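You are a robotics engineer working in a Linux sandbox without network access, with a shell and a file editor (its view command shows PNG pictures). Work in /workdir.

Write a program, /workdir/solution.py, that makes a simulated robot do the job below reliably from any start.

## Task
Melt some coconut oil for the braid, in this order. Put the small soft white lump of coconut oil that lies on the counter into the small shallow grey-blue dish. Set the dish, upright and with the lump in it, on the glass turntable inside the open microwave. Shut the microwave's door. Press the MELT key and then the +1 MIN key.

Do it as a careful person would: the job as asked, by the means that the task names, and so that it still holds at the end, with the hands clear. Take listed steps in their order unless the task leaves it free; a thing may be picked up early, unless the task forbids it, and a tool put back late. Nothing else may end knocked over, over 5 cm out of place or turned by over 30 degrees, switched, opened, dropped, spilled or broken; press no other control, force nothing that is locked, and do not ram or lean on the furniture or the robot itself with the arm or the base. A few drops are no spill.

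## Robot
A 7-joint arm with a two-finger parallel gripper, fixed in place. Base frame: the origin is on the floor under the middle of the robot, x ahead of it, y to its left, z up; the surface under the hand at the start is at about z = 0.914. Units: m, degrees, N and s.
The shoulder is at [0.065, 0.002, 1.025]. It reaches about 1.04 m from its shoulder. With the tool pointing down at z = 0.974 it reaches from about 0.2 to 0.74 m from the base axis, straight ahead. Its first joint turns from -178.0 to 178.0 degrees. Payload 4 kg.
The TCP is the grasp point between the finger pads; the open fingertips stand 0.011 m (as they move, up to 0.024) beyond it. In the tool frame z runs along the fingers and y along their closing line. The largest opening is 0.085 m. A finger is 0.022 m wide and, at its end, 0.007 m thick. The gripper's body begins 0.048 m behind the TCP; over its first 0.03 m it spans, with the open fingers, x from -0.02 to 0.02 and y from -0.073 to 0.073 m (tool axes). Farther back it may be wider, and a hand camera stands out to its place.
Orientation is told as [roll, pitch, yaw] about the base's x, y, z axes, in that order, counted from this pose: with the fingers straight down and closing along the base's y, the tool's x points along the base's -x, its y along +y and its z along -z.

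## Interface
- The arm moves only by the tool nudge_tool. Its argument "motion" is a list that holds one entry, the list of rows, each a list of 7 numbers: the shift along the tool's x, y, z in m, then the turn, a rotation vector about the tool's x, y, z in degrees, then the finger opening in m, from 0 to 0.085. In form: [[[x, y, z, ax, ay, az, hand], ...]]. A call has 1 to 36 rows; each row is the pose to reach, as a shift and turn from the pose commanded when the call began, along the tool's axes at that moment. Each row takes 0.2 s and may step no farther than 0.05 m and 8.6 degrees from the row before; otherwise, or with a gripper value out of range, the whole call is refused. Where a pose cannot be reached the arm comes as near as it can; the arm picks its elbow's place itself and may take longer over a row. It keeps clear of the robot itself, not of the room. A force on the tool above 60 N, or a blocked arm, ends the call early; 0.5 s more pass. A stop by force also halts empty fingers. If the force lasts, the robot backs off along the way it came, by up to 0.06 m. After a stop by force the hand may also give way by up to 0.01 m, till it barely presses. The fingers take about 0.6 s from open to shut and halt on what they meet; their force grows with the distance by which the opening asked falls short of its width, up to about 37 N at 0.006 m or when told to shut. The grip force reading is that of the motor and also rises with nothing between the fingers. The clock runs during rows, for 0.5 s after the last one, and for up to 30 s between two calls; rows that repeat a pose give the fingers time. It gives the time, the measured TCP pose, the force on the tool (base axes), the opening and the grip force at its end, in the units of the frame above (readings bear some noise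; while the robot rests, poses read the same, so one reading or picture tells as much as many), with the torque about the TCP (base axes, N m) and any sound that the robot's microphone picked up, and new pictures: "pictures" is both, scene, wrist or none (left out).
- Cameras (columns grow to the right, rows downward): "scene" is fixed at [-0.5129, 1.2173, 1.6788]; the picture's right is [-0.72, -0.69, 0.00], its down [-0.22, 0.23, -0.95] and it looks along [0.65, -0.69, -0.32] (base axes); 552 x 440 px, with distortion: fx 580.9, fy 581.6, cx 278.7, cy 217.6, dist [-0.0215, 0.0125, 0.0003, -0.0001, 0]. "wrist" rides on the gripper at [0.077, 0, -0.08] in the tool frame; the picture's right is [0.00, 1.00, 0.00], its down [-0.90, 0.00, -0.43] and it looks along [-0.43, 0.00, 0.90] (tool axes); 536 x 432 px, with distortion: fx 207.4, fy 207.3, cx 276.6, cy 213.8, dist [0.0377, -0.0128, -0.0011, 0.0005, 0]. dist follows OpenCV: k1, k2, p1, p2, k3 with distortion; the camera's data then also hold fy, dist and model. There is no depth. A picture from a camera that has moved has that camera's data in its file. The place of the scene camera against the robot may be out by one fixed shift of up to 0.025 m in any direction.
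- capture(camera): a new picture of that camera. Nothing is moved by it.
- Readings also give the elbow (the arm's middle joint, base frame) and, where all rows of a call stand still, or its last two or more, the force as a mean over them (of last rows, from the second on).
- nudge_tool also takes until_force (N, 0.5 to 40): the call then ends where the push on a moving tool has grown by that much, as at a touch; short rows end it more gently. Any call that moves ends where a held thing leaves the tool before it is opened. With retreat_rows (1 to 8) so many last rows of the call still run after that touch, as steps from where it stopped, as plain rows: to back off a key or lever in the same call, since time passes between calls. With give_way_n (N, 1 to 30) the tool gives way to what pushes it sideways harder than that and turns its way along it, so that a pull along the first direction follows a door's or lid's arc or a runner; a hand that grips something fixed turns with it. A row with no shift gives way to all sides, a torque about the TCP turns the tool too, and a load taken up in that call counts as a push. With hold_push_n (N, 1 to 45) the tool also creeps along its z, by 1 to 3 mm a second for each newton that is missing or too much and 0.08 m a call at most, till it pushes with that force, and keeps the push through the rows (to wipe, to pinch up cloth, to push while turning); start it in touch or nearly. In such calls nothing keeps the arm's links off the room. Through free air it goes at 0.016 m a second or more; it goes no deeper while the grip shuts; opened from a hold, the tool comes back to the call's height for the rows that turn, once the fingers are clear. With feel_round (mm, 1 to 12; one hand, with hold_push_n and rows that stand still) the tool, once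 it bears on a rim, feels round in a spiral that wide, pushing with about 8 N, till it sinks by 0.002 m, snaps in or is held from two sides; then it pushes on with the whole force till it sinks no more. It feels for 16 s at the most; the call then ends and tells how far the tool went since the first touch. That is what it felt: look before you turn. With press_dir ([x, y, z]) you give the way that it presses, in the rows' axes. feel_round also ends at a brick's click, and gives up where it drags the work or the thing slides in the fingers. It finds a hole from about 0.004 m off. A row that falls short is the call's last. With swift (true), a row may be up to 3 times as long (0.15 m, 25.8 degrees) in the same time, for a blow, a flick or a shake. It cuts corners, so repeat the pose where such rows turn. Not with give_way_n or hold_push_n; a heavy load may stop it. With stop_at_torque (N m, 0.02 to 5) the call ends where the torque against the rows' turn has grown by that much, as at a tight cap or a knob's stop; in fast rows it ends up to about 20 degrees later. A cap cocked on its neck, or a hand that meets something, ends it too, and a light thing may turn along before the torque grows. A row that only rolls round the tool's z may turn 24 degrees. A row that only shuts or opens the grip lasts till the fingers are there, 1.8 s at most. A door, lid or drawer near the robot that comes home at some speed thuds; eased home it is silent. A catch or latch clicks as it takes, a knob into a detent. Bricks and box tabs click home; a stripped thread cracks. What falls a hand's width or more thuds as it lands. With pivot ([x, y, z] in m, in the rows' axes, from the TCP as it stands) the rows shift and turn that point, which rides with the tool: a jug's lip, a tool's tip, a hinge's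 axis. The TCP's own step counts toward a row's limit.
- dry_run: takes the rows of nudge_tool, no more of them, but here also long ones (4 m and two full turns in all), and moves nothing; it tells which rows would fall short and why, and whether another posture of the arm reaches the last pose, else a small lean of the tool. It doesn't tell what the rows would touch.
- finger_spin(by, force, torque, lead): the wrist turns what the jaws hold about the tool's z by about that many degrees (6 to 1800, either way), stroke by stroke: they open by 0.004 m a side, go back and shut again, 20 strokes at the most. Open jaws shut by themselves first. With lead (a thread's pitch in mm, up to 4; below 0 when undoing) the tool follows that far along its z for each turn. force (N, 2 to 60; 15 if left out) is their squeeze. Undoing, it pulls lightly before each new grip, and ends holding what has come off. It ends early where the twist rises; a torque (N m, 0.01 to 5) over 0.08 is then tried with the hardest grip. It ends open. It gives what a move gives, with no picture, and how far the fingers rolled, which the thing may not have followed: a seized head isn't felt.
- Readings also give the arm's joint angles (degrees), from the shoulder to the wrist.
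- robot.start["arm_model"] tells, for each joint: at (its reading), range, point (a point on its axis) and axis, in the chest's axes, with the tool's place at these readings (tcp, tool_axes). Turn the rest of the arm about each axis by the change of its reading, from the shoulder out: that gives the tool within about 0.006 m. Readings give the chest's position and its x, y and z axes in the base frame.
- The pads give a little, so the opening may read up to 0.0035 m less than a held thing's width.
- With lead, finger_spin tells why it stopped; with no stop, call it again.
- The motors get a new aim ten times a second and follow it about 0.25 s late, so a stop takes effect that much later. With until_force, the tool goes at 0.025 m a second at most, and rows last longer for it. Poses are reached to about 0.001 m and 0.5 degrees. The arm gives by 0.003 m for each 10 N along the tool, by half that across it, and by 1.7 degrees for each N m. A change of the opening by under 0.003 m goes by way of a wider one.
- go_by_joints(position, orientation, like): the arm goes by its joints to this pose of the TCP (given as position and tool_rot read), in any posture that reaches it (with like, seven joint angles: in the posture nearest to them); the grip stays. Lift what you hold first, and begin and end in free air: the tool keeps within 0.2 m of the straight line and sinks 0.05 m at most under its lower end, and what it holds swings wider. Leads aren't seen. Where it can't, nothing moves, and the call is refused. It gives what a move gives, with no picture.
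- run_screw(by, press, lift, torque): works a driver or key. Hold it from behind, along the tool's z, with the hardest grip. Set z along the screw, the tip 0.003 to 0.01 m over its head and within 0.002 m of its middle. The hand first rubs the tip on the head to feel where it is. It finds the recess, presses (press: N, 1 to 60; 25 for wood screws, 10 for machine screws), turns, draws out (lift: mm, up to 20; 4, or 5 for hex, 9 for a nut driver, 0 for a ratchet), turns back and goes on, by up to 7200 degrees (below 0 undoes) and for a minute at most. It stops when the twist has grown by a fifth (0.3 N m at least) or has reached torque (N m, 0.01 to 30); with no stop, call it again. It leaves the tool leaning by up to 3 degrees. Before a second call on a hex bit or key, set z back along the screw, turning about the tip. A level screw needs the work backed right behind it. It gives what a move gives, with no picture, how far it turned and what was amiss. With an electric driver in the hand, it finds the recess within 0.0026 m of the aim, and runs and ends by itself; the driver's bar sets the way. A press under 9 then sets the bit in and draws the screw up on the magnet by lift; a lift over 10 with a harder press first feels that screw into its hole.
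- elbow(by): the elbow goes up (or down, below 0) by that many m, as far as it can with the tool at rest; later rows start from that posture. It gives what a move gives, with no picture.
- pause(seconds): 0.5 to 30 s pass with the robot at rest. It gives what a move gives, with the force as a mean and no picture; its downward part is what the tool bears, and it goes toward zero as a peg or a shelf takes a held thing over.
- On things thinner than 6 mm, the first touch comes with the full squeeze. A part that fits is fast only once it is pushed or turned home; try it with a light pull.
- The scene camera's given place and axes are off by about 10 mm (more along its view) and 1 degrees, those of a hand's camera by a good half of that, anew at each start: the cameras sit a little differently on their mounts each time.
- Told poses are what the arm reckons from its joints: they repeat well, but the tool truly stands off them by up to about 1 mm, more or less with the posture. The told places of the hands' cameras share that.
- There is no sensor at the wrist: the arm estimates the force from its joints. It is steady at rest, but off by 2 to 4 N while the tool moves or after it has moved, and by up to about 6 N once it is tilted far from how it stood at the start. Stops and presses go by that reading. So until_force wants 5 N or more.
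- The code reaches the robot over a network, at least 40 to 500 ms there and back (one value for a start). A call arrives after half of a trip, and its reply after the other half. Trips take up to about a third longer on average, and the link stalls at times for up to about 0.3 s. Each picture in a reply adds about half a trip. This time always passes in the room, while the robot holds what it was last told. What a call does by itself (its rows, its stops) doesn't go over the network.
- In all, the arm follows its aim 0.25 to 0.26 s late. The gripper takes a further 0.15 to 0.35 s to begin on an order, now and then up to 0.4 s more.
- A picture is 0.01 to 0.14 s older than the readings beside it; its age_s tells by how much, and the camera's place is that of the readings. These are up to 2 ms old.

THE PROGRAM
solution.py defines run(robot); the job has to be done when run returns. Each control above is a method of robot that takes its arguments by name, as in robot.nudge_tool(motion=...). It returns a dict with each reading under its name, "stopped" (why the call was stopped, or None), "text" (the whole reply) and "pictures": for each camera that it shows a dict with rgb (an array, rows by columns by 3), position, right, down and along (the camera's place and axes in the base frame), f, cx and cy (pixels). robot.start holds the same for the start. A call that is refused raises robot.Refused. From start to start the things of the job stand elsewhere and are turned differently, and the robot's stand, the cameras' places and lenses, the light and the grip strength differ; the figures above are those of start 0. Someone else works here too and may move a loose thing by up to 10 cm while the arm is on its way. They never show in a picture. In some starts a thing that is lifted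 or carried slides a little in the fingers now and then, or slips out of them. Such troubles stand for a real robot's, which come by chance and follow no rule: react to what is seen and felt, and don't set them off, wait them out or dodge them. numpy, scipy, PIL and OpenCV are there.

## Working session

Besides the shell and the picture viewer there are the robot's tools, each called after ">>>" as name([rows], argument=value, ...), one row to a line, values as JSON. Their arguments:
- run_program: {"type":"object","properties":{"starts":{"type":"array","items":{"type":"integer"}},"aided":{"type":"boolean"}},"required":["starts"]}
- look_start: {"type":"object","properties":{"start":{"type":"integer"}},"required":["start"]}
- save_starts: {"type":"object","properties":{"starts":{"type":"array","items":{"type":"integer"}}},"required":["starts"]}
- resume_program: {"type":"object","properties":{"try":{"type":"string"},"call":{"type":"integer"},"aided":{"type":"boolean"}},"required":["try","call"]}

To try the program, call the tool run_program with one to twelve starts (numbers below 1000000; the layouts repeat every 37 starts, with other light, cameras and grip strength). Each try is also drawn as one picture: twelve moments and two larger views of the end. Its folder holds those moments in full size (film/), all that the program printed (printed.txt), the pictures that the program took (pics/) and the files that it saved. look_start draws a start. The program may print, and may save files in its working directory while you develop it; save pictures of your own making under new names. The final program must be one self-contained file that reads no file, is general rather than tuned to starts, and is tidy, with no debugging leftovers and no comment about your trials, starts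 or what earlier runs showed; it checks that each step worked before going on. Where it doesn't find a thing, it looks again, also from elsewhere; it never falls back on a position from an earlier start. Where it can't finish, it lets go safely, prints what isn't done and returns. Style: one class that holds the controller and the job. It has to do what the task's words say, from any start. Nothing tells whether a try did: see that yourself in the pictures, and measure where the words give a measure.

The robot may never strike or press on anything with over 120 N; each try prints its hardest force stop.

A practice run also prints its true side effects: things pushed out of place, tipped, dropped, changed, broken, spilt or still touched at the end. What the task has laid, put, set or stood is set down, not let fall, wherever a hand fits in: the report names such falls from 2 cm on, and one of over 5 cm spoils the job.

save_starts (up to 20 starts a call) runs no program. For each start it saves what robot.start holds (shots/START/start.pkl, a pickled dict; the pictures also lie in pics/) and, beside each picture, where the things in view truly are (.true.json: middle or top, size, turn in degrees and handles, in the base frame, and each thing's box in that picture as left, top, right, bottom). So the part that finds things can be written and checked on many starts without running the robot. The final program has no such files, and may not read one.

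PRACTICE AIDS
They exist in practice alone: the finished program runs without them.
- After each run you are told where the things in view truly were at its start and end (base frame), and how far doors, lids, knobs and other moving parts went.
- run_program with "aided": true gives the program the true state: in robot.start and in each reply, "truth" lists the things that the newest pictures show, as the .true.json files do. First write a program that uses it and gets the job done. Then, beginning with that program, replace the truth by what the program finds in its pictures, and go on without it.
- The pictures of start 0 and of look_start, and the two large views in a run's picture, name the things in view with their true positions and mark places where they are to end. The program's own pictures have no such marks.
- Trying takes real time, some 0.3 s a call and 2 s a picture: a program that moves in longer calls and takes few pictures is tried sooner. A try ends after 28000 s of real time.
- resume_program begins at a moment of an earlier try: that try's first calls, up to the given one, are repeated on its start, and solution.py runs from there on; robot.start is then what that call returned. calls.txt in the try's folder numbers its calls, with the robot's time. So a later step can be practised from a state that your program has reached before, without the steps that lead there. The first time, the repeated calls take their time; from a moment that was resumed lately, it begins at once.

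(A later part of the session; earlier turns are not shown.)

View /workdir/tmp/s1.png

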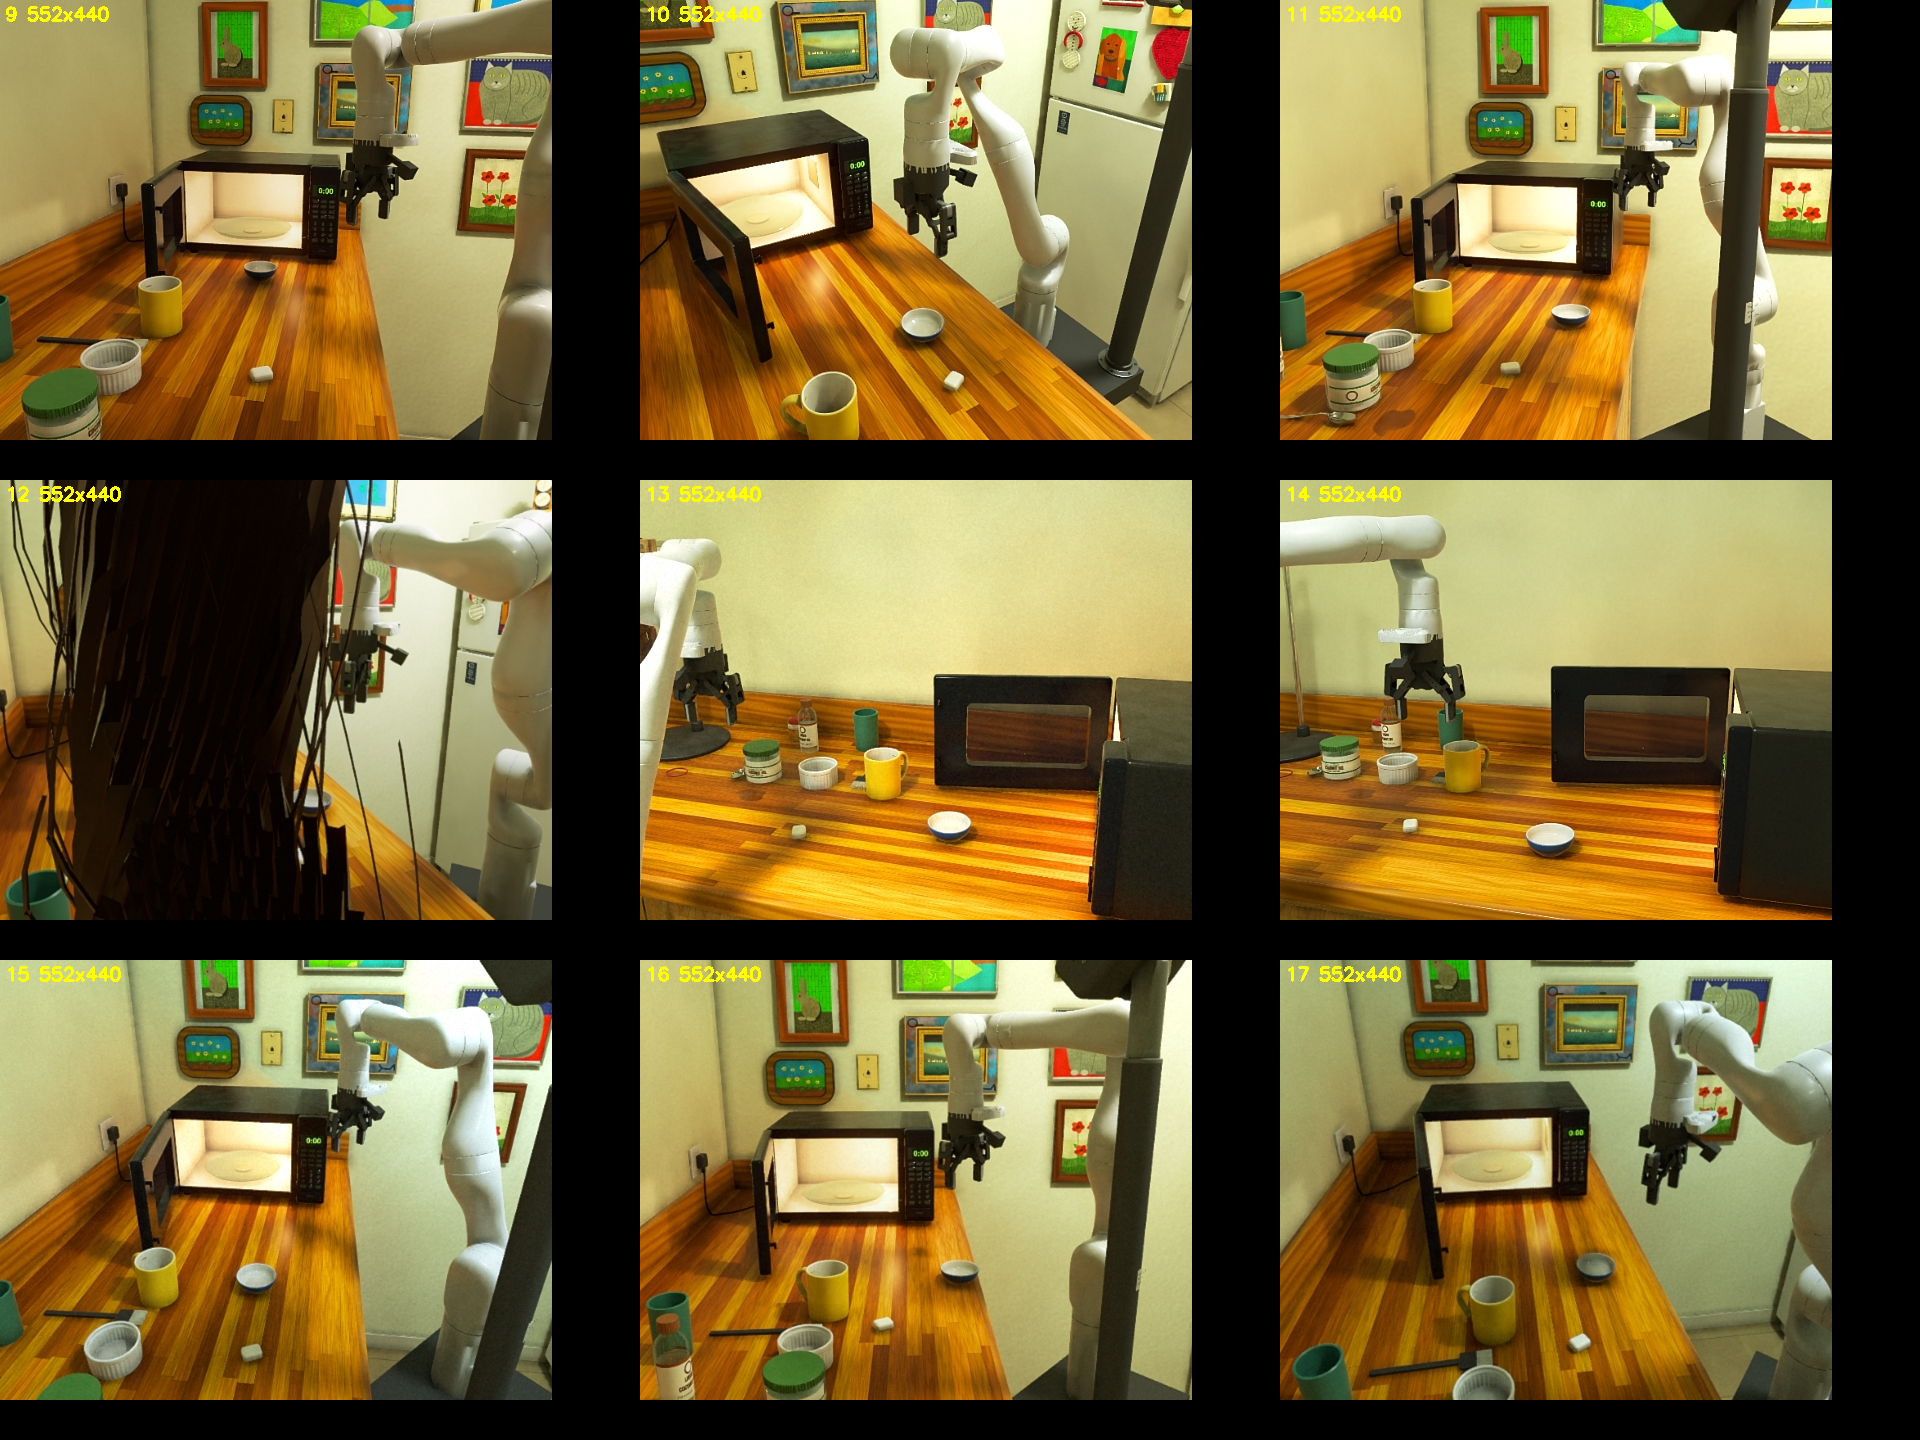

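```bash
cd /workdir; cat > tmp/tab2.py <<'E'
import pickle,json,numpy as np,collections
allT=collections.defaultdict(list)
for i in range(37):
    d=pickle.load(open(f'shots/{i}/start.pkl','rb'))
    T={}
    for c in('scene','wrist'):
        for t in json.load(open(f'shots/{i}/pics/000_{c}.true.json'))['things']:
            T[t['name']]=t
    door=T['microwave door']; P=np.array(door['pivot']); c=np.array(door['centre'])-P
    a=np.degrees(np.arctan2(c[1],c[0])); yaw=round((a-145.3-45)/45)*45
    yaw=(yaw+180)%360-180
    n=np.array([np.cos(np.radians(yaw)),np.sin(np.radians(yaw)),0]); l=np.array([-n[1],n[0],0])
    R=np.array([n,l,[0,0,1]])
    M=lambda p:np.round(R@(np.array(p)-P),4)
    lu=T.get('coconut oil lump'); 
    ly=None
    if lu:
        cs=np.array([M(x) for x in lu['corners']]); e=cs[1]-cs[0]; e2=cs[2]-cs[1]
        ly=(round(np.degrees(np.arctan2(e[1],e[0]))),round(np.linalg.norm(e),3),round(np.linalg.norm(e2),3),lu['top_z'])
    print(i,'yaw',yaw,'base',M([0,0,0])[:2],'lump',M(lu['centre']) if lu else None,ly,'dish',M(T['melting dish']['centre'])[:2],'cam',M(d['pictures']['scene']['position']))
    for k,t in T.items():
        allT[k].append((M(t.get('centre',t.get('top'))),t,[M(h) for h in t.get('handles',[])]))
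for k,v in sorted(allT.items()):
    p=np.array([x[0] for x in v])
    print(k,len(v),np.round(p.mean(0),4),np.round(p.std(0),4),v[0][1].get('size'),v[0][1].get('foot_top_z'),np.round(np.mean([x[2] for x in v],0),4) if v[0][2] else '',v[0][1].get('shut_open',''))
E
python3 tmp/tab2.py
```

```text
0 yaw -45 base [-0.6597 -0.7771] lump [-0.5593 -0.3274  0.922 ] (115, np.float64(0.03), np.float64(0.021), 0.93) dish [-0.4455 -0.3267] cam [-1.8832 -0.279   1.6788]
1 yaw -45 base [-0.6597 -0.7771] lump [-0.5593 -0.3274  0.922 ] (115, np.float64(0.03), np.float64(0.021), 0.93) dish [-0.4278 -0.3585] cam [-1.1478 -0.0563  1.3898]
2 yaw 0 base [-0.66  -0.877] lump [-0.56  -0.327  0.922] (114, np.float64(0.03), np.float64(0.022), 0.93) dish [-0.39  -0.245] cam [-1.1359 -0.4782  1.6017]
3 yaw -45 base [-0.56   -0.7764] lump [-0.56   -0.3267  0.922 ] (113, np.float64(0.029), np.float64(0.022), 0.93) dish [-0.2567 -0.3712] cam [-1.4915 -0.2577  1.5529]
4 yaw -90 base [-0.51  -0.827] lump [-0.56  -0.327  0.922] (114, np.float64(0.03), np.float64(0.022), 0.93) dish [-0.41  -0.393] cam [-1.4988 -0.4059  1.3845]
5 yaw -45 base [-0.56   -0.7764] lump [-0.56   -0.3267  0.922 ] (113, np.float64(0.029), np.float64(0.022), 0.93) dish [-0.2107 -0.4426] cam [-1.1656 -0.1362  1.3474]
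6 yaw -45 base [-0.6597 -0.7771] lump [-0.5593 -0.3274  0.922 ] (115, np.float64(0.03), np.float64(0.021), 0.93) dish [-0.3189 -0.4773] cam [-1.815 -0.168  1.88 ]
7 yaw -90 base [-0.46  -0.777] lump [-0.56  -0.327  0.922] (114, np.float64(0.03), np.float64(0.022), 0.93) dish [-0.205 -0.186] cam [-1.0918 -0.1106  1.4831]
8 yaw 0 base [-0.66  -0.877] lump [-0.56  -0.327  0.922] (114, np.float64(0.03), np.float64(0.022), 0.93) dish [-0.363 -0.37 ] cam [-1.2074 -0.5294  1.3847]
9 yaw -45 base [-0.56   -0.7764] lump [-0.56   -0.3267  0.922 ] (113, np.float64(0.029), np.float64(0.022), 0.93) dish [-0.1329 -0.2531] cam [-1.1725 -0.4305  1.3625]
10 yaw -90 base [-0.41  -0.727] lump [-0.56  -0.327  0.922] (114, np.float64(0.03), np.float64(0.022), 0.93) dish [-0.423 -0.348] cam [-1.0044  0.0186  1.5476]
11 yaw -45 base [-0.4603 -0.7771] lump [-0.5607 -0.3274  0.922 ] (115, np.float64(0.03), np.float64(0.022), 0.93) dish [-0.3203 -0.3924] cam [-1.4694 -0.5895  1.4203]
12 yaw -45 base [-0.6597 -0.7771] lump [-0.5593 -0.3274  0.922 ] (115, np.float64(0.03), np.float64(0.021), 0.93) dish [-0.4094 -0.4151] cam [-1.159  -0.0742  1.3725]
13 yaw -90 base [-0.66  -0.777] lump [-0.56  -0.327  0.922] (114, np.float64(0.03), np.float64(0.022), 0.93) dish [-0.277 -0.251] cam [-0.0512 -1.2135  1.5192]
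14 yaw -90 base [-0.66  -0.777] lump [-0.56  -0.327  0.922] (114, np.float64(0.03), np.float64(0.022), 0.93) dish [-0.288 -0.341] cam [-0.054  -1.2355  1.4179]
15 yaw -45 base [-0.4603 -0.7771] lump [-0.5607 -0.3274  0.922 ] (115, np.float64(0.03), np.float64(0.022), 0.93) dish [-0.3734 -0.3055] cam [-1.0978 -0.4164  1.5226]
16 yaw -45 base [-0.56   -0.7764] lump [-0.56   -0.3267  0.922 ] (113, np.float64(0.029), np.float64(0.022), 0.93) dish [-0.3592 -0.4837] cam [-1.5151 -0.3746  1.4789]
17 yaw -45 base [-0.6597 -0.7771] lump [-0.5593 -0.3274  0.922 ] (115, np.float64(0.03), np.float64(0.021), 0.93) dish [-0.3606 -0.396 ] cam [-1.1442 -0.2353  1.5343]
18 yaw -45 base [-0.6597 -0.7771] lump [-0.5593 -0.3274  0.922 ] (115, np.float64(0.03), np.float64(0.021), 0.93) dish [-0.3352 -0.461 ] cam [-1.1737 -0.2157  1.4435]
19 yaw -45 base [-0.6597 -0.7771] lump [-0.5593 -0.3274  0.922 ] (115, np.float64(0.03), np.float64(0.021), 0.93) dish [-0.3437 -0.3267] cam [ 0.1865 -1.1368  1.4694]
20 yaw -45 base [-0.6597 -0.7771] lump [-0.5593 -0.3274  0.922 ] (115, np.float64(0.03), np.float64(0.021), 0.93) dish [-0.3691 -0.3861] cam [-1.473  -0.1678  1.6371]
21 yaw -90 base [-0.61  -0.827] lump [-0.56  -0.327  0.922] (114, np.float64(0.03), np.float64(0.022), 0.93) dish [-0.41  -0.373] cam [-1.1012 -0.1305  1.5458]
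22 yaw -45 base [-0.5098 -0.8266] lump [-0.56   -0.3267  0.922 ] (113, np.float64(0.03), np.float64(0.022), 0.93) dish [-0.2715 -0.3606] cam [-1.1465 -0.4279  1.3872]
23 yaw -90 base [-0.51  -0.827] lump [-0.56  -0.327  0.922] (114, np.float64(0.03), np.float64(0.022), 0.93) dish [-0.332 -0.499] cam [-1.3838 -0.0357  1.6948]
24 yaw -45 base [-0.6597 -0.7771] lump [-0.5593 -0.3274  0.922 ] (115, np.float64(0.03), np.float64(0.021), 0.93) dish [-0.2977 -0.3217] cam [-1.4004  0.0151  1.7272]
25 yaw -45 base [-0.6597 -0.7771] lump [-0.5593 -0.3274  0.922 ] (115, np.float64(0.03), np.float64(0.021), 0.93) dish [-0.338  -0.3267] cam [-1.4876  0.0296  1.4322]
26 yaw -45 base [-0.6597 -0.7771] lump [-0.5593 -0.3274  0.922 ] (115, np.float64(0.03), np.float64(0.021), 0.93) dish [-0.4101 -0.4073] cam [-1.0952 -0.0624  1.5706]
27 yaw -90 base [-0.66  -0.877] lump [-0.56  -0.327  0.922] (114, np.float64(0.03), np.float64(0.022), 0.93) dish [-0.347 -0.327] cam [-1.4867 -0.1395  1.52  ]
28 yaw -45 base [-0.56   -0.8768] lump [-0.56   -0.3267  0.922 ] (115, np.float64(0.03), np.float64(0.022), 0.93) dish [-0.251  -0.3585] cam [-1.3883 -0.0051  1.6815]
29 yaw -90 base [-0.61  -0.827] lump [-0.56  -0.327  0.922] (114, np.float64(0.03), np.float64(0.022), 0.93) dish [-0.374 -0.287] cam [-1.1184 -0.2666  1.5488]
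30 yaw -45 base [-0.5098 -0.927 ] lump [-0.56   -0.3267  0.922 ] (115, np.float64(0.03), np.float64(0.021), 0.93) dish [-0.3953 -0.3769] cam [-1.7586  0.0175  1.7748]
31 yaw -45 base [-0.6597 -0.7771] lump [-0.5593 -0.3274  0.922 ] (115, np.float64(0.03), np.float64(0.021), 0.93) dish [-0.3217 -0.3274] cam [-1.1833 -0.2226  1.3857]
32 yaw -45 base [-0.56   -0.7764] lump [-0.56   -0.3267  0.922 ] (113, np.float64(0.029), np.float64(0.022), 0.93) dish [-0.4554 -0.3267] cam [-1.1433 -0.2327  1.4487]
33 yaw -90 base [-0.51  -0.777] lump [-0.56  -0.327  0.922] (114, np.float64(0.03), np.float64(0.022), 0.93) dish [-0.307 -0.251] cam [-1.1069 -0.0388  1.3898]
34 yaw -90 base [-0.51  -0.827] lump [-0.56  -0.327  0.922] (114, np.float64(0.03), np.float64(0.022), 0.93) dish [-0.448 -0.327] cam [ 0.2033 -1.1238  1.5044]
35 yaw -45 base [-0.7601 -0.7771] lump [-0.56   -0.3267  0.922 ] (115, np.float64(0.03), np.float64(0.022), 0.93) dish [-0.4158 -0.2998] cam [-1.5197 -0.0321  1.4146]
36 yaw -45 base [-0.6597 -0.7771] lump [-0.5593 -0.3274  0.922 ] (115, np.float64(0.03), np.float64(0.021), 0.93) dish [-0.3613 -0.3274] cam [-1.1535 -0.1474  1.4603]
coconut oil bottle 1 [-0.738  0.073  0.984] [0. 0. 0.] [0.048, 0.048, 0.14] [0.914, 1.054]  
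coconut oil jar 4 [-0.7685 -0.107   0.954 ] [0.0516 0.     0.    ] [0.084, 0.084, 0.08] [0.914, 0.994]  
coconut oil lid 5 [-0.781  -0.1202  0.991 ] [0.0437 0.0264 0.    ] [0.084, 0.084, 0.013] [0.984, 0.997]  
coconut oil lump 37 [-0.5598 -0.3271  0.922 ] [0.0004 0.0003 0.    ] None None  
door release button 5 [-0.0135 -0.4037  0.956 ] [0.0003 0.0003 0.    ] None None [[-0.0171 -0.4029  0.956 ]] [0.0, 0.005]
drink key 15 [-0.0121 -0.3819  1.078 ] [0.0003 0.0006 0.    ] None None [[-0.0136 -0.3819  1.078 ]] [0.0, 0.002]
eight key 7 [-0.0121 -0.4037  1.    ] [0.0002 0.0002 0.    ] None None [[-0.0135 -0.4037  1.    ]] [0.0, 0.002]
elastic hair tie 1 [-0.994 -0.138  0.916] [0. 0. 0.] None None  
five key 7 [-0.0121 -0.4037  1.016 ] [0.0002 0.0002 0.    ] None None [[-0.0135 -0.4037  1.016 ]] [0.0, 0.002]
four key 6 [-0.012  -0.3825  1.016 ] [0. 0. 0.] None None [[-0.0135 -0.3824  1.016 ]] [0.0, 0.002]
hair lock 1 [-1.088 -0.067  1.214] [0. 0. 0.] None None  
melt key 22 [-0.0121 -0.4242  1.064 ] [0.0003 0.0005 0.    ] None None [[-0.0138 -0.4242  1.064 ]] [0.0, 0.002]
melting dish 37 [-0.3447 -0.3521  0.929 ] [0.0724 0.0687 0.    ] [0.085, 0.083, 0.03] [0.914, 0.944]  
microwave door 37 [-0.1743 -0.0318  1.055 ] [0.0004 0.0003 0.    ] None None [[-0.3278 -0.0588  1.18  ]] [0.0, 100.0]
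mug 20 [-0.4878 -0.1354  0.961 ] [0.0415 0.0407 0.    ] [0.116, 0.078, 0.095] [0.914, 1.009] [[-0.4609 -0.0893  0.969 ]] 
nine key 7 [-0.0121 -0.4249  1.    ] [0.0002 0.0002 0.    ] None None [[-0.0135 -0.4249  1.    ]] [0.0, 0.002]
oil bottle cap 1 [-0.738  0.073  1.049] [0. 0. 0.] [0.029, 0.029, 0.017] [1.04, 1.057]  
oil brush 8 [-0.5442 -0.0293  0.918 ] [0.0452 0.0293 0.    ] [0.2, 0.036, 0.008] [0.914, 0.922]  
oil dish 9 [-0.6473 -0.1168  0.937 ] [0.0484 0.0285 0.    ] [0.09, 0.088, 0.046] [0.914, 0.96]  
one key 7 [-0.0121 -0.3824  1.03  ] [0.0002 0.0002 0.    ] None None [[-0.0135 -0.3824  1.03  ]] [0.0, 0.002]
one minute key 22 [-0.0121 -0.4242  1.05  ] [0.0003 0.0005 0.    ] None None [[-0.0139 -0.4244  1.05  ]] [0.0, 0.002]
pizza key 18 [-0.0121 -0.4244  1.092 ] [0.0003 0.0006 0.    ] None None [[-0.0139 -0.4241  1.092 ]] [0.0, 0.002]
plate glass 30 [ 0.1652 -0.1784  0.96  ] [0.0003 0.0005 0.    ] [0.172, 0.172] None  
plate key 16 [-0.0121 -0.4032  1.078 ] [0.0003 0.0006 0.    ] None None [[-0.0136 -0.4032  1.078 ]] [0.0, 0.002]
popcorn key 14 [-0.0122 -0.3819  1.092 ] [0.0003 0.0006 0.    ] None None [[-0.0136 -0.3819  1.092 ]] [0.0, 0.002]
potato key 15 [-0.0121 -0.4032  1.092 ] [0.0003 0.0006 0.    ] None None [[-0.0139 -0.4029  1.092 ]] [0.0, 0.002]
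reheat key 14 [-0.0121 -0.3818  1.064 ] [0.0002 0.0006 0.    ] None None [[-0.0138 -0.3821  1.064 ]] [0.0, 0.002]
seven key 4 [-0.012  -0.3825  1.    ] [0. 0. 0.] None None [[-0.0134 -0.3825  1.    ]] [0.0, 0.002]
six key 8 [-0.0124 -0.4246  1.016 ] [0.0003 0.0003 0.    ] None None [[-0.0137 -0.4246  1.016 ]] [0.0, 0.002]
soften key 15 [-0.0121 -0.4033  1.064 ] [0.0003 0.0006 0.    ] None None [[-0.0136 -0.4033  1.064 ]] [0.0, 0.002]
start key 10 [-0.0121 -0.4249  0.985 ] [0.0002 0.0002 0.    ] None None [[-0.0135 -0.4249  0.985 ]] [0.0, 0.002]
stop key 5 [-0.0121 -0.3824  0.985 ] [0.0003 0.0003 0.    ] None None [[-0.0135 -0.3824  0.985 ]] [0.0, 0.002]
teaspoon 1 [-0.833 -0.077  0.921] [0. 0. 0.] [0.14, 0.029, 0.014] [0.914, 0.928] [[-0.834 -0.058  0.921]] 
ten second key 13 [-0.0122 -0.3823  1.05  ] [0.0003 0.0003 0.    ] None None [[-0.0136 -0.3823  1.05  ]] [0.0, 0.002]
thirty second key 17 [-0.0121 -0.4032  1.05  ] [0.0003 0.0006 0.    ] None None [[-0.0138 -0.4034  1.05  ]] [0.0, 0.002]
three key 9 [-0.0125 -0.4245  1.03  ] [0.0003 0.0003 0.    ] None None [[-0.0139 -0.4245  1.03  ]] [0.0, 0.002]
top kitchen chest drawer 4 [-0.5639 -0.2831  0.784 ] [0.0002 0.0002 0.    ] None None [[-0.5639 -0.5059  0.801 ]] [0.0, 0.455]
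two key 7 [-0.0123 -0.4035  1.03  ] [0.0003 0.0003 0.    ] None None [[-0.0137 -0.4035  1.03  ]] [0.0, 0.002]
veg key 16 [-0.0121 -0.4245  1.078 ] [0.0003 0.0006 0.    ] None None [[-0.0136 -0.4245  1.078 ]] [0.0, 0.002]
zero key 7 [-0.0121 -0.4037  0.985 ] [0.0002 0.0002 0.    ] None None [[-0.0135 -0.4037  0.985 ]] [0.0, 0.002]
```

View /workdir/tmp/s3.png

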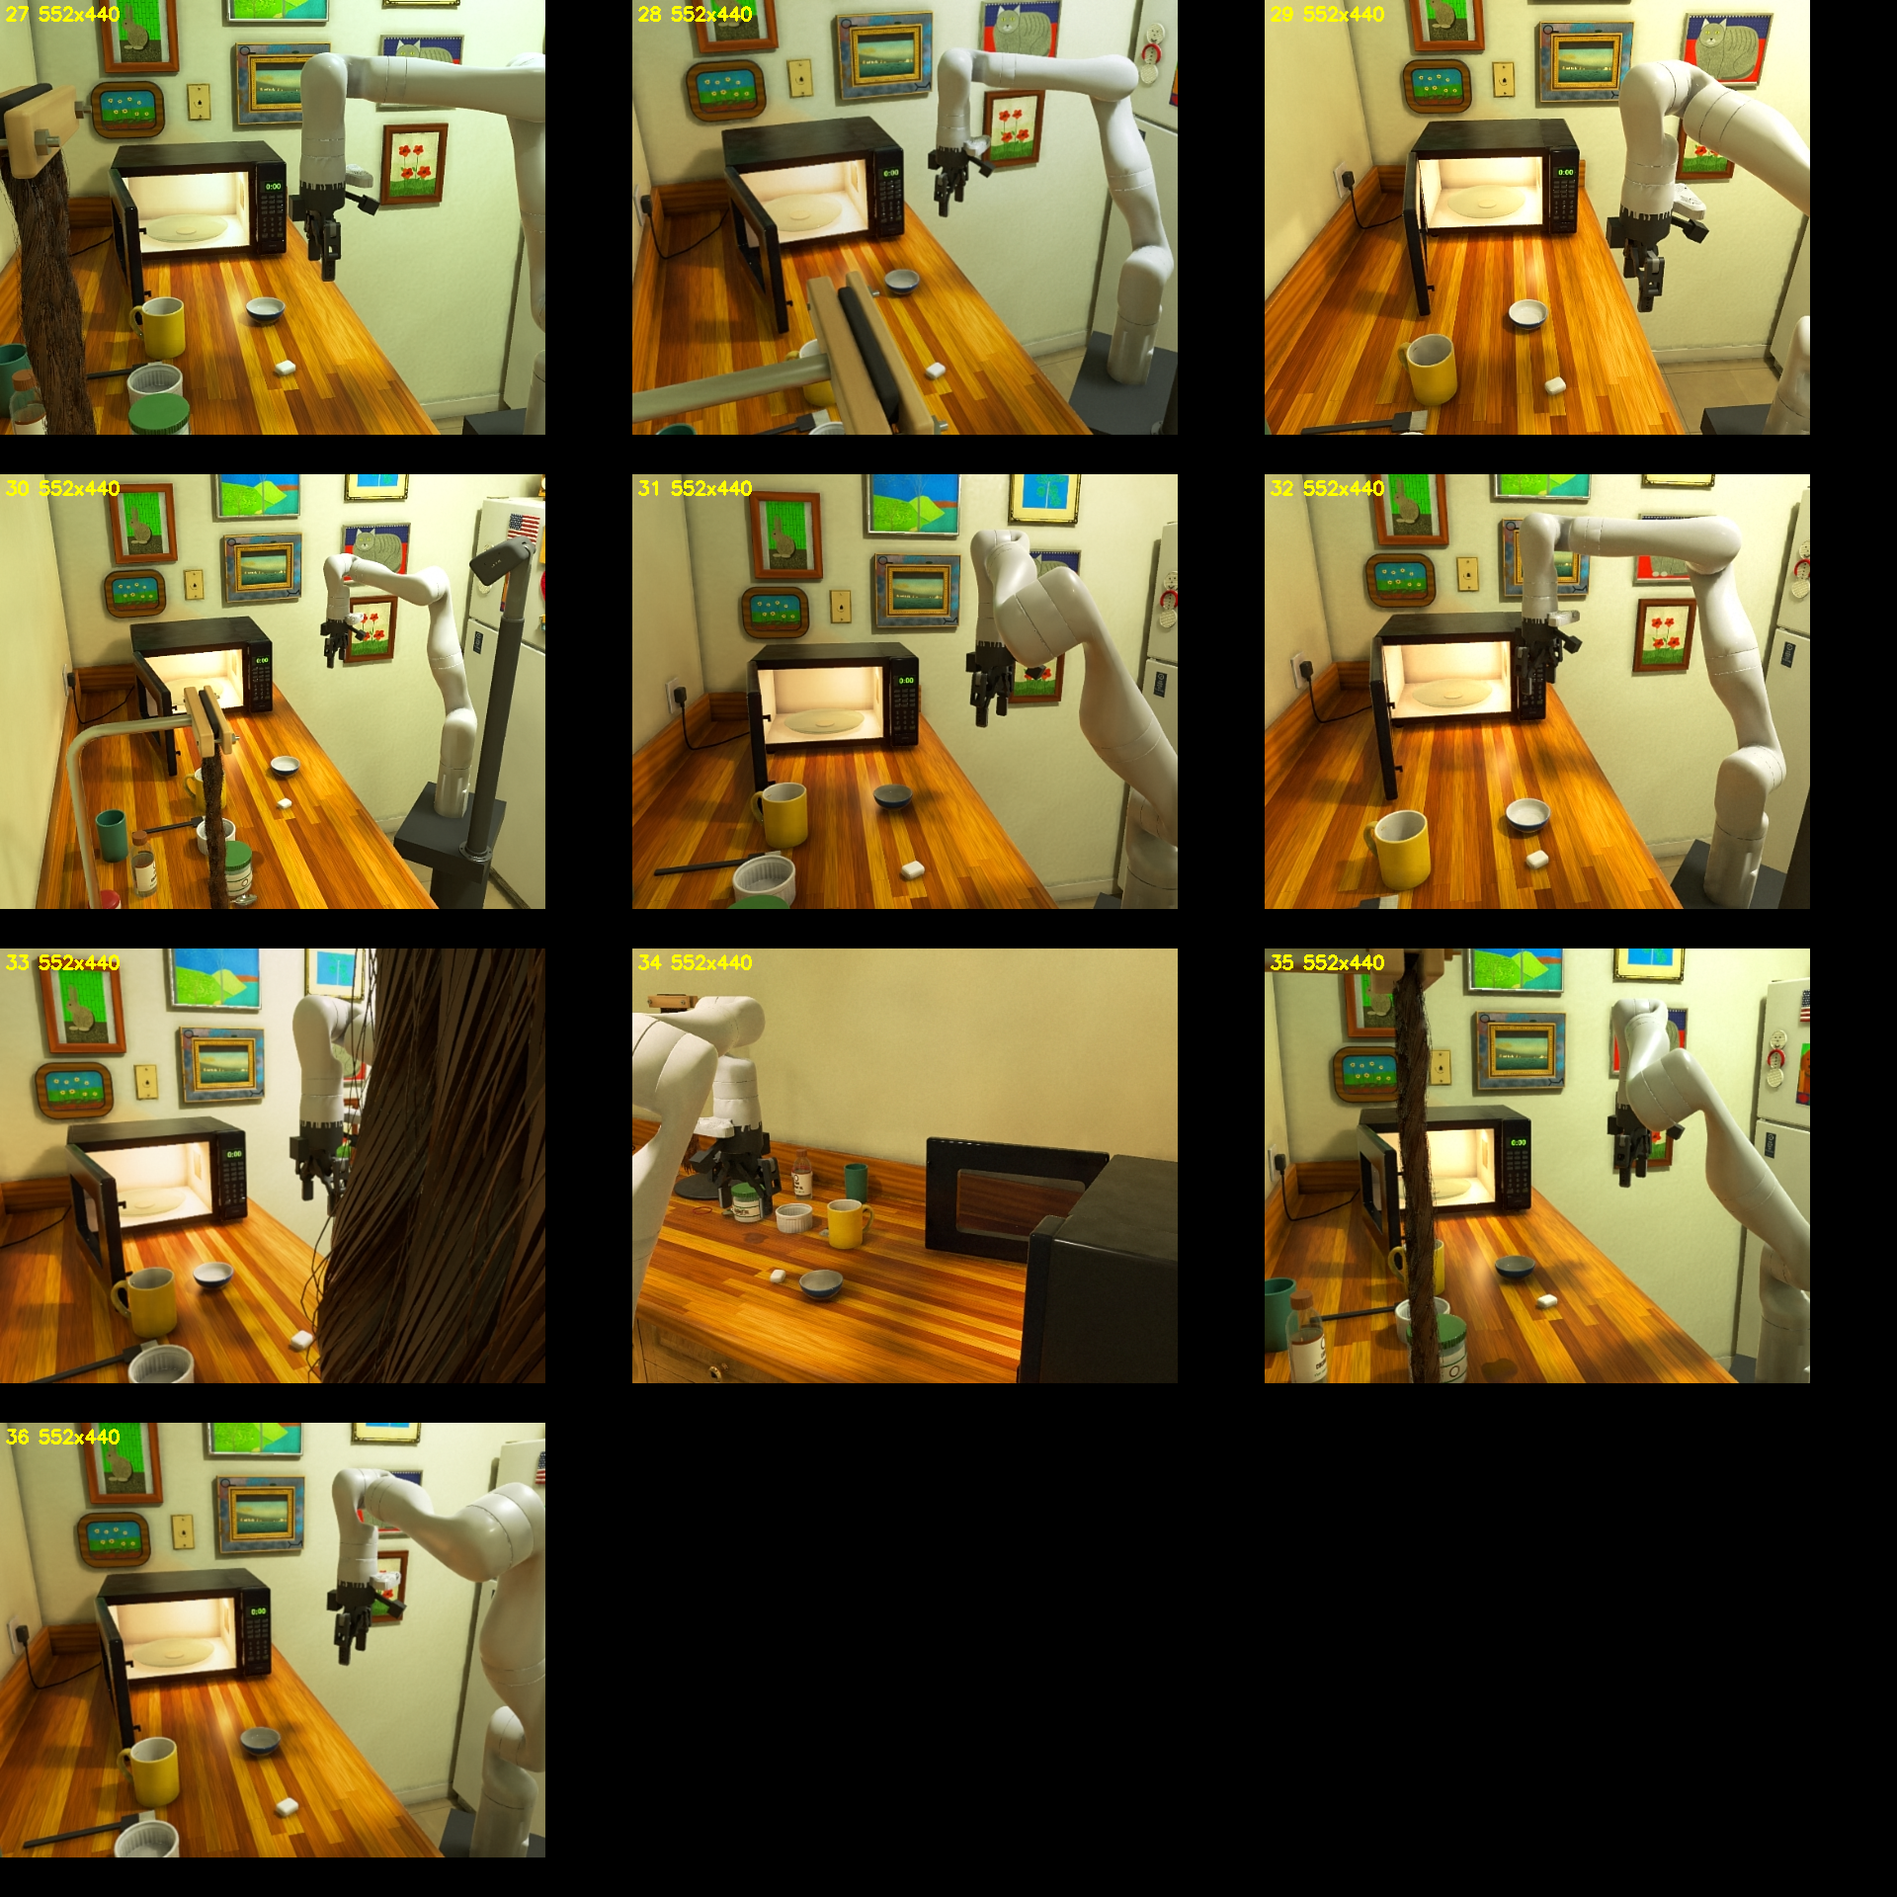

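```bash
cd /workdir; mkdir -p dev; cat > dev/base.py <<'E'
import pickle, time
import numpy as np, cv2
from scipy.spatial.transform import Rotation as Rot, Slerp
R0=np.diag([-1.,1,-1])
def aim(h,p,roll=0):
    h,p=np.radians([h,p])
    z=np.array([np.cos(p)*np.cos(h),np.cos(p)*np.sin(h),-np.sin(p)])
    x=np.array([np.sin(p)*np.cos(h),np.sin(p)*np.sin(h),np.cos(p)])
    return np.column_stack([x,np.cross(z,x),z])@Rot.from_euler('z',roll,degrees=True).as_matrix()
class B:
    def __init__(s,robot):
        s.r=robot; s.last=robot.start; s.gap=min(0.085,robot.start['finger_gap']); s.log=[]; s.truth={}
        s.note(robot.start)
    def note(s,rep,tag=''):
        s.last=rep
        for t in rep.get('truth',[]) or []: s.truth[t['name']]=t
        if rep.get('pictures'):
            s.log.append((tag,{k:v for k,v in rep.items()}))
        return rep
    def save(s): pickle.dump(s.log,open('log.pkl','wb'))
    @property
    def p(s): return np.array(s.last['position'])
    @property
    def R(s): return Rot.from_euler('xyz',s.last['tool_rot'],degrees=True).as_matrix()@R0
    def frame(s):
        d=s.truth['microwave door']; P=np.array(d['pivot']); c=np.array(d['centre'])-P
        a=np.degrees(np.arctan2(c[1],c[0])); s.yaw=(round((a-190.3)/45)*45+180)%360-180
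        s.P=P; s.RM=Rot.from_euler('z',s.yaw,degrees=True).as_matrix()
    def W(s,p): return s.P+s.RM@np.array(p,float)
    def M(s,p): return s.RM.T@(np.array(p,float)-s.P)
    def A(s,h,p,roll=0): return aim(h+s.yaw,p,roll)
    def move(s,way,gap=None,step=0.04,turn=7,pictures='none',tag='',**kw):
        if gap is not None: s.gap=gap
        p,R=s.p,s.R; poses=[]
        for q,Q in way:
            q=p if q is None else np.array(q,float); Q=R if Q is None else Q
            rv=Rot.from_matrix(R.T@Q).as_rotvec()
            n=int(max(1,np.ceil(np.linalg.norm(q-p)/step),np.ceil(np.degrees(np.linalg.norm(rv))/turn)))
            poses+=[(p+(q-p)*i/n,R@Rot.from_rotvec(rv*i/n).as_matrix()) for i in range(1,n+1)]
            p,R=q,Q
        while poses:
            part,poses=poses[:36],poses[36:]
            p,R=s.p,s.R
            rows=[[*map(float,R.T@(q-p)),*map(float,Rot.from_matrix(R.T@Q).as_rotvec(degrees=True)),float(s.gap)] for q,Q in part]
            rep=s.note(s.r.nudge_tool(motion=[rows],pictures='none' if poses else pictures,**kw),tag)
            if rep['stopped']: print('STOP',tag,rep['stopped']); break
        q,Q=part[-1]
        print(tag,'t',rep['clock'],'M',np.round(s.M(s.p),4),'err',np.round(1000*np.linalg.norm(s.p-q),1),np.round(np.degrees(Rot.from_matrix(s.R.T@Q).magnitude()),1),'J',rep['joint angles'],'F',rep['wrist_force'],'gap',rep['finger_gap'],rep['grip_force'],rep.get('sound',''))
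        return rep
    def joints(s,p,R,like=None):
        e=[float(v) for v in Rot.from_matrix(R@R0).as_euler('xyz',degrees=True)]
        kw={} if like is None else {'like':like}
        rep=s.note(s.r.go_by_joints(position=[float(v) for v in p],orientation=e,**kw))
        print('joints',rep['text'])
        return rep
    def cap(s,cam='wrist',tag=''):
        rep=s.r.capture(camera=cam)
        for t in rep.get('truth',[]) or []: s.truth[t['name']]=t
        s.log.append((tag,{**s.last,**rep})); return rep
E
cat > dev/e1.py <<'E'
def run(robot):
    b=B(robot); b.frame()
    try:
        b.move([(b.p*[0,0,0]+[0.38,0,1.3],None)],tag='up')
        b.joints([0.42,0,1.3],aim(0,35),like=[0,0,0,110,0,10,0])
        print(b.cap(tag='first').keys())
        b.move([(b.W([-0.25,-0.3,1.15]),b.A(15,0))],pictures='both',tag='front')
        b.move([(b.W([-0.15,-0.2,1.05]),b.A(10,-15))],pictures='both',tag='front2')
        b.move([(b.W([-0.05,-0.2,1.03]),b.A(10,-10))],pictures='both',tag='front3')
        b.move([(b.W([-0.12,-0.40,1.06]),b.A(0,0))],pictures='both',tag='keys')
        b.move([(b.W([-0.05,-0.41,1.04]),b.A(0,0))],gap=0,pictures='both',tag='keys2')
        b.move([(b.W([-0.05,-0.41,1.06]),b.A(0,25))],gap=0,pictures='both',tag='keys3')
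        d=np.array(b.truth['melting dish']['centre'])
        b.move([(b.W([-0.2,-0.40,1.1]),b.A(20,40)),(d+[0,0,0.06],b.A(60,90))],gap=0.085,pictures='both',tag='dish top')
        b.move([(d+b.RM@[0,-0.09,0.1],b.A(90,45,90)),(d+b.RM@[0,-0.08,0.04],b.A(90,30,90))],gap=0.0,pictures='both',tag='dish side')
        b.move([(d+b.RM@[0,-0.09,0.1],b.A(90,45,90))],gap=0.085,pictures='both',tag='dish side2')
        l=np.array(b.truth['coconut oil lump']['centre'])
        b.move([(l+[0,0,0.15],b.A(90,90)),(l+[0,0,0.04],b.A(90,90))],gap=0.085,pictures='both',tag='lump top')
    finally: b.save()
E
cat dev/base.py dev/e1.py > solution.py
```

```text
(no output)
```

>>> run_program(starts=[10], aided=true)

```text
start 10: the program ran to its end; ended at 47 s after 13 calls; force stops 0; side effects: none; picture: runs/003_start10/film.png
truly, at the start (base frame, m): coconut oil lump middle [0.4, 0.15, 0.922]; melting dish middle [0.379, 0.013, 0.929], turned 92.0 degrees; plate glass top [0.548, -0.575, 0.96], turned -180.0 degrees; microwave door middle [0.695, -0.236, 1.055], turned to 80.0 degrees (shut 0.0, open 100.0); melt key middle [0.303, -0.398, 1.064], slid to -0.0 (shut 0.0, open 0.002); one minute key middle [0.303, -0.398, 1.05], slid to -0.0 (shut 0.0, open 0.002); mug middle [0.63, 0.13, 0.961], turned -30.0 degrees; popcorn key middle [0.345, -0.398, 1.092], slid to -0.0 (shut 0.0, open 0.002); drink key middle [0.345, -0.398, 1.078], slid to -0.0 (shut 0.0, open 0.002); potato key middle [0.324, -0.398, 1.092], slid to -0.0 (shut 0.0, open 0.002); plate key middle [0.324, -0.398, 1.078], slid to -0.0 (shut 0.0, open 0.002); reheat key middle [0.345, -0.398, 1.064], slid to -0.0 (shut 0.0, open 0.002); pizza key middle [0.303, -0.398, 1.092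], slid to -0.0 (shut 0.0, open 0.002); soften key middle [0.324, -0.398, 1.064], slid to -0.0 (shut 0.0, open 0.002); ten second key middle [0.345, -0.398, 1.05], slid to -0.0 (shut 0.0, open 0.002); veg key middle [0.303, -0.398, 1.078], slid to -0.0 (shut 0.0, open 0.002)
truly, at the end (base frame, m): coconut oil lump middle [0.4, 0.15, 0.922]; melting dish middle [0.379, 0.013, 0.929], turned 92.0 degrees; plate glass top [0.548, -0.575, 0.96], turned -180.0 degrees; microwave door middle [0.695, -0.236, 1.055], turned to 80.0 degrees (shut 0.0, open 100.0); melt key middle [0.303, -0.398, 1.064], slid to -0.0 (shut 0.0, open 0.002); one minute key middle [0.303, -0.398, 1.05], slid to -0.0 (shut 0.0, open 0.002); mug middle [0.63, 0.13, 0.961], turned -30.0 degrees
truly, parts that move: microwave door turns from 0 (shut) to 100 (open) degrees: 80 at the start, 80 to 80 on the way, 80 at the end; melt key slides from 0 (shut) to 2 (open) mm: -0 at the start, -0 to -0 on the way, -0 at the end; one minute key slides from 0 (shut) to 2 (open) mm: -0 at the start, -0 to -0 on the way, -0 at the end; popcorn key slides from 0 (shut) to 2 (open) mm: -0 at the start, -0 to -0 on the way, -0 at the end; drink key slides from 0 (shut) to 2 (open) mm: -0 at the start, -0 to -0 on the way, -0 at the end; potato key slides from 0 (shut) to 2 (open) mm: -0 at the start, -0 to -0 on the way, -0 at the end; plate key slides from 0 (shut) to 2 (open) mm: -0 at the start, -0 to -0 on the way, -0 at the end; reheat key slides from 0 (shut) to 2 (open) mm: -0 at the start, -0 to -0 on the way, -0 at the end
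up t 2.6 M [-0.4113 -0.3489  1.2818] err 18.3 0.4 J [127.3, -7.2, 119.1, 58.3, 7.1, 117.6, 175.5] F [-1.1, 0.1, -0.3] gap 0.0853 0.1 
joints clock: 12.2
position: [0.4196, 0.0002, 1.2996]
tool_rot: [-0.1, 55.2, -180.0]
wrist_force: [-0.1, 0.0, 1.1]
moment: [-0.24, 0.02, -0.26]
finger_gap: 0.0853
grip_force: 0.0
joint angles: [1.3, -28.2, 0.8, 103.3, 0.7, 49.6, -0.5]
elbow: [-0.138, -0.0099, 1.3959]
chest position: [-0.0002, 0.0001, 1.0248]
chest axes: [[1.0, 0.0, 0.0], [0.0, 1.0, 0.0], [0.0, 0.0, 1.0]]
dict_keys(['stopped', 'text', 'taken', 'truth', 'pictures'])
front t 18.0 M [-0.2488 -0.3007  1.1506] err 1.5 0.2 J [43.1, 21.9, 22.5, 127.3, 79.5, 87.1, -146.8] F [1.6, -2.3, 1.9] gap 0.0853 0.0 
front2 t 20.4 M [-0.152  -0.1994  1.0499] err 2.1 0.3 J [24.6, 56.9, 28.7, 112.9, 90.1, 81.0, -166.8] F [-0.2, -3.2, 2.0] gap 0.0853 0.0 
front3 t 21.7 M [-0.05   -0.1998  1.0299] err 0.2 0.4 J [12.9, 57.0, 31.2, 112.3, 101.1, 71.9, -171.8] F [0.6, -3.0, 2.3] gap 0.0853 0.0 
keys t 24.4 M [-0.1181 -0.4002  1.0606] err 2.0 0.3 J [24.2, 36.0, 27.9, 141.0, 87.3, 74.1, -172.9] F [-1.7, -2.8, 2.1] gap 0.0853 0.0 
keys2 t 30.8 M [-0.0501 -0.4102  1.04  ] err 0.2 0.3 J [38.5, 92.3, 100.9, 143.0, 36.9, -17.1, -120.9] F [0.0, -3.1, 1.6] gap 0.0 26.7 
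keys3 t 32.4 M [-0.05   -0.4094  1.0603] err 0.7 0.5 J [46.2, 39.9, 97.1, 133.3, 57.6, 9.8, -108.3] F [0.0, -2.3, 0.7] gap 0.0 26.3 
dish top t 39.1 M [-0.4237 -0.346   0.9872] err 2.8 0.5 J [31.0, 5.6, 31.4, 113.0, -2.9, 62.0, -28.6] F [-1.8, -0.6, -0.1] gap 0.0853 0.1 
dish side t 41.8 M [-0.4217 -0.4253  1.0239] err 55.0 22.2 J [8.3, -37.0, 3.5, 145.0, 4.4, 32.9, -89.0] F [0.0, -0.9, 0.5] gap 0.0 26.4 
dish side2 t 43.2 M [-0.422  -0.4254  1.0239] err 13.6 10.0 J [6.9, -37.0, 3.2, 145.0, 2.7, 32.8, -86.8] F [-0.8, -0.6, 0.0] gap 0.0853 0.0 
lump top t 47.1 M [-0.5596 -0.3268  0.9618] err 0.5 0.3 J [36.5, 14.2, 15.9, 107.1, -4.4, 59.6, -18.8] F [-2.2, -1.3, 0.1] gap 0.0853 0.1
```

```bash
cd /workdir; ls runs/003_start10 runs/003_start10/*/; cat runs/003_start10/calls.txt | cut -c1-200; cat > tmp/v.py <<'E'
import sys,cv2,numpy as np
out=sys.argv[1]; cols=int(sys.argv[2]); s=float(sys.argv[3]); ims=[]
for f in sys.argv[4:]:
    im=cv2.imread(f); im=cv2.resize(im,None,fx=s,fy=s,interpolation=cv2.INTER_AREA if s<1 else cv2.INTER_CUBIC)
    cv2.putText(im,'/'.join(f.split('/')[-3:])[-34:],(3,14),0,0.45,(255,255,0),1); ims.append(im)
h=max(i.shape[0] for i in ims); w=max(i.shape[1] for i in ims)
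ims=[cv2.copyMakeBorder(i,0,h-i.shape[0],0,w-i.shape[1],0) for i in ims]
while len(ims)%cols: ims.append(np.zeros_like(ims[0]))
cv2.imwrite(out,np.vstack([np.hstack(ims[i:i+cols]) for i in range(0,len(ims),cols)]))
E
python3 tmp/v.py tmp/a.png 3 1 runs/003_start10/pics/*wrist.png
```

```text
runs/003_start10:
calls.txt
film
film.png
log.pkl
pics
printed.txt
solution.py

runs/003_start10/film/:
00_0s.png
01_12s.png
02_18s.png
03_20s.png
04_22s.png
05_24s.png
06_32s.png
07_39s.png
08_42s.png
09_43s.png
10_47s.png
11_47s.png

runs/003_start10/pics/:
000_scene.json
000_scene.png
000_wrist.json
000_wrist.png
004_wrist.json
004_wrist.png
005_scene.json
005_scene.png
005_wrist.json
005_wrist.png
006_scene.json
006_scene.png
006_wrist.json
006_wrist.png
007_scene.json
007_scene.png
007_wrist.json
007_wrist.png
008_scene.json
008_scene.png
008_wrist.json
008_wrist.png
009_scene.json
009_scene.png
009_wrist.json
009_wrist.png
010_scene.json
010_scene.png
010_wrist.json
010_wrist.png
011_scene.json
011_scene.png
011_wrist.json
011_wrist.png
012_scene.json
012_scene.png
012_wrist.json
012_wrist.png
013_scene.json
013_scene.png
013_wrist.json
013_wrist.png
014_scene.json
014_scene.png
014_wrist.json
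014_wrist.png
1 2.6 s nudge_tool
2 12.2 s go_by_joints
3 12.3 s capture
4 18.0 s nudge_tool
5 20.4 s nudge_tool
6 21.7 s nudge_tool
7 24.4 s nudge_tool
8 30.8 s nudge_tool
9 32.4 s nudge_tool
10 39.1 s nudge_tool
11 41.8 s nudge_tool
12 43.2 s nudge_tool
13 47.1 s nudge_tool
```

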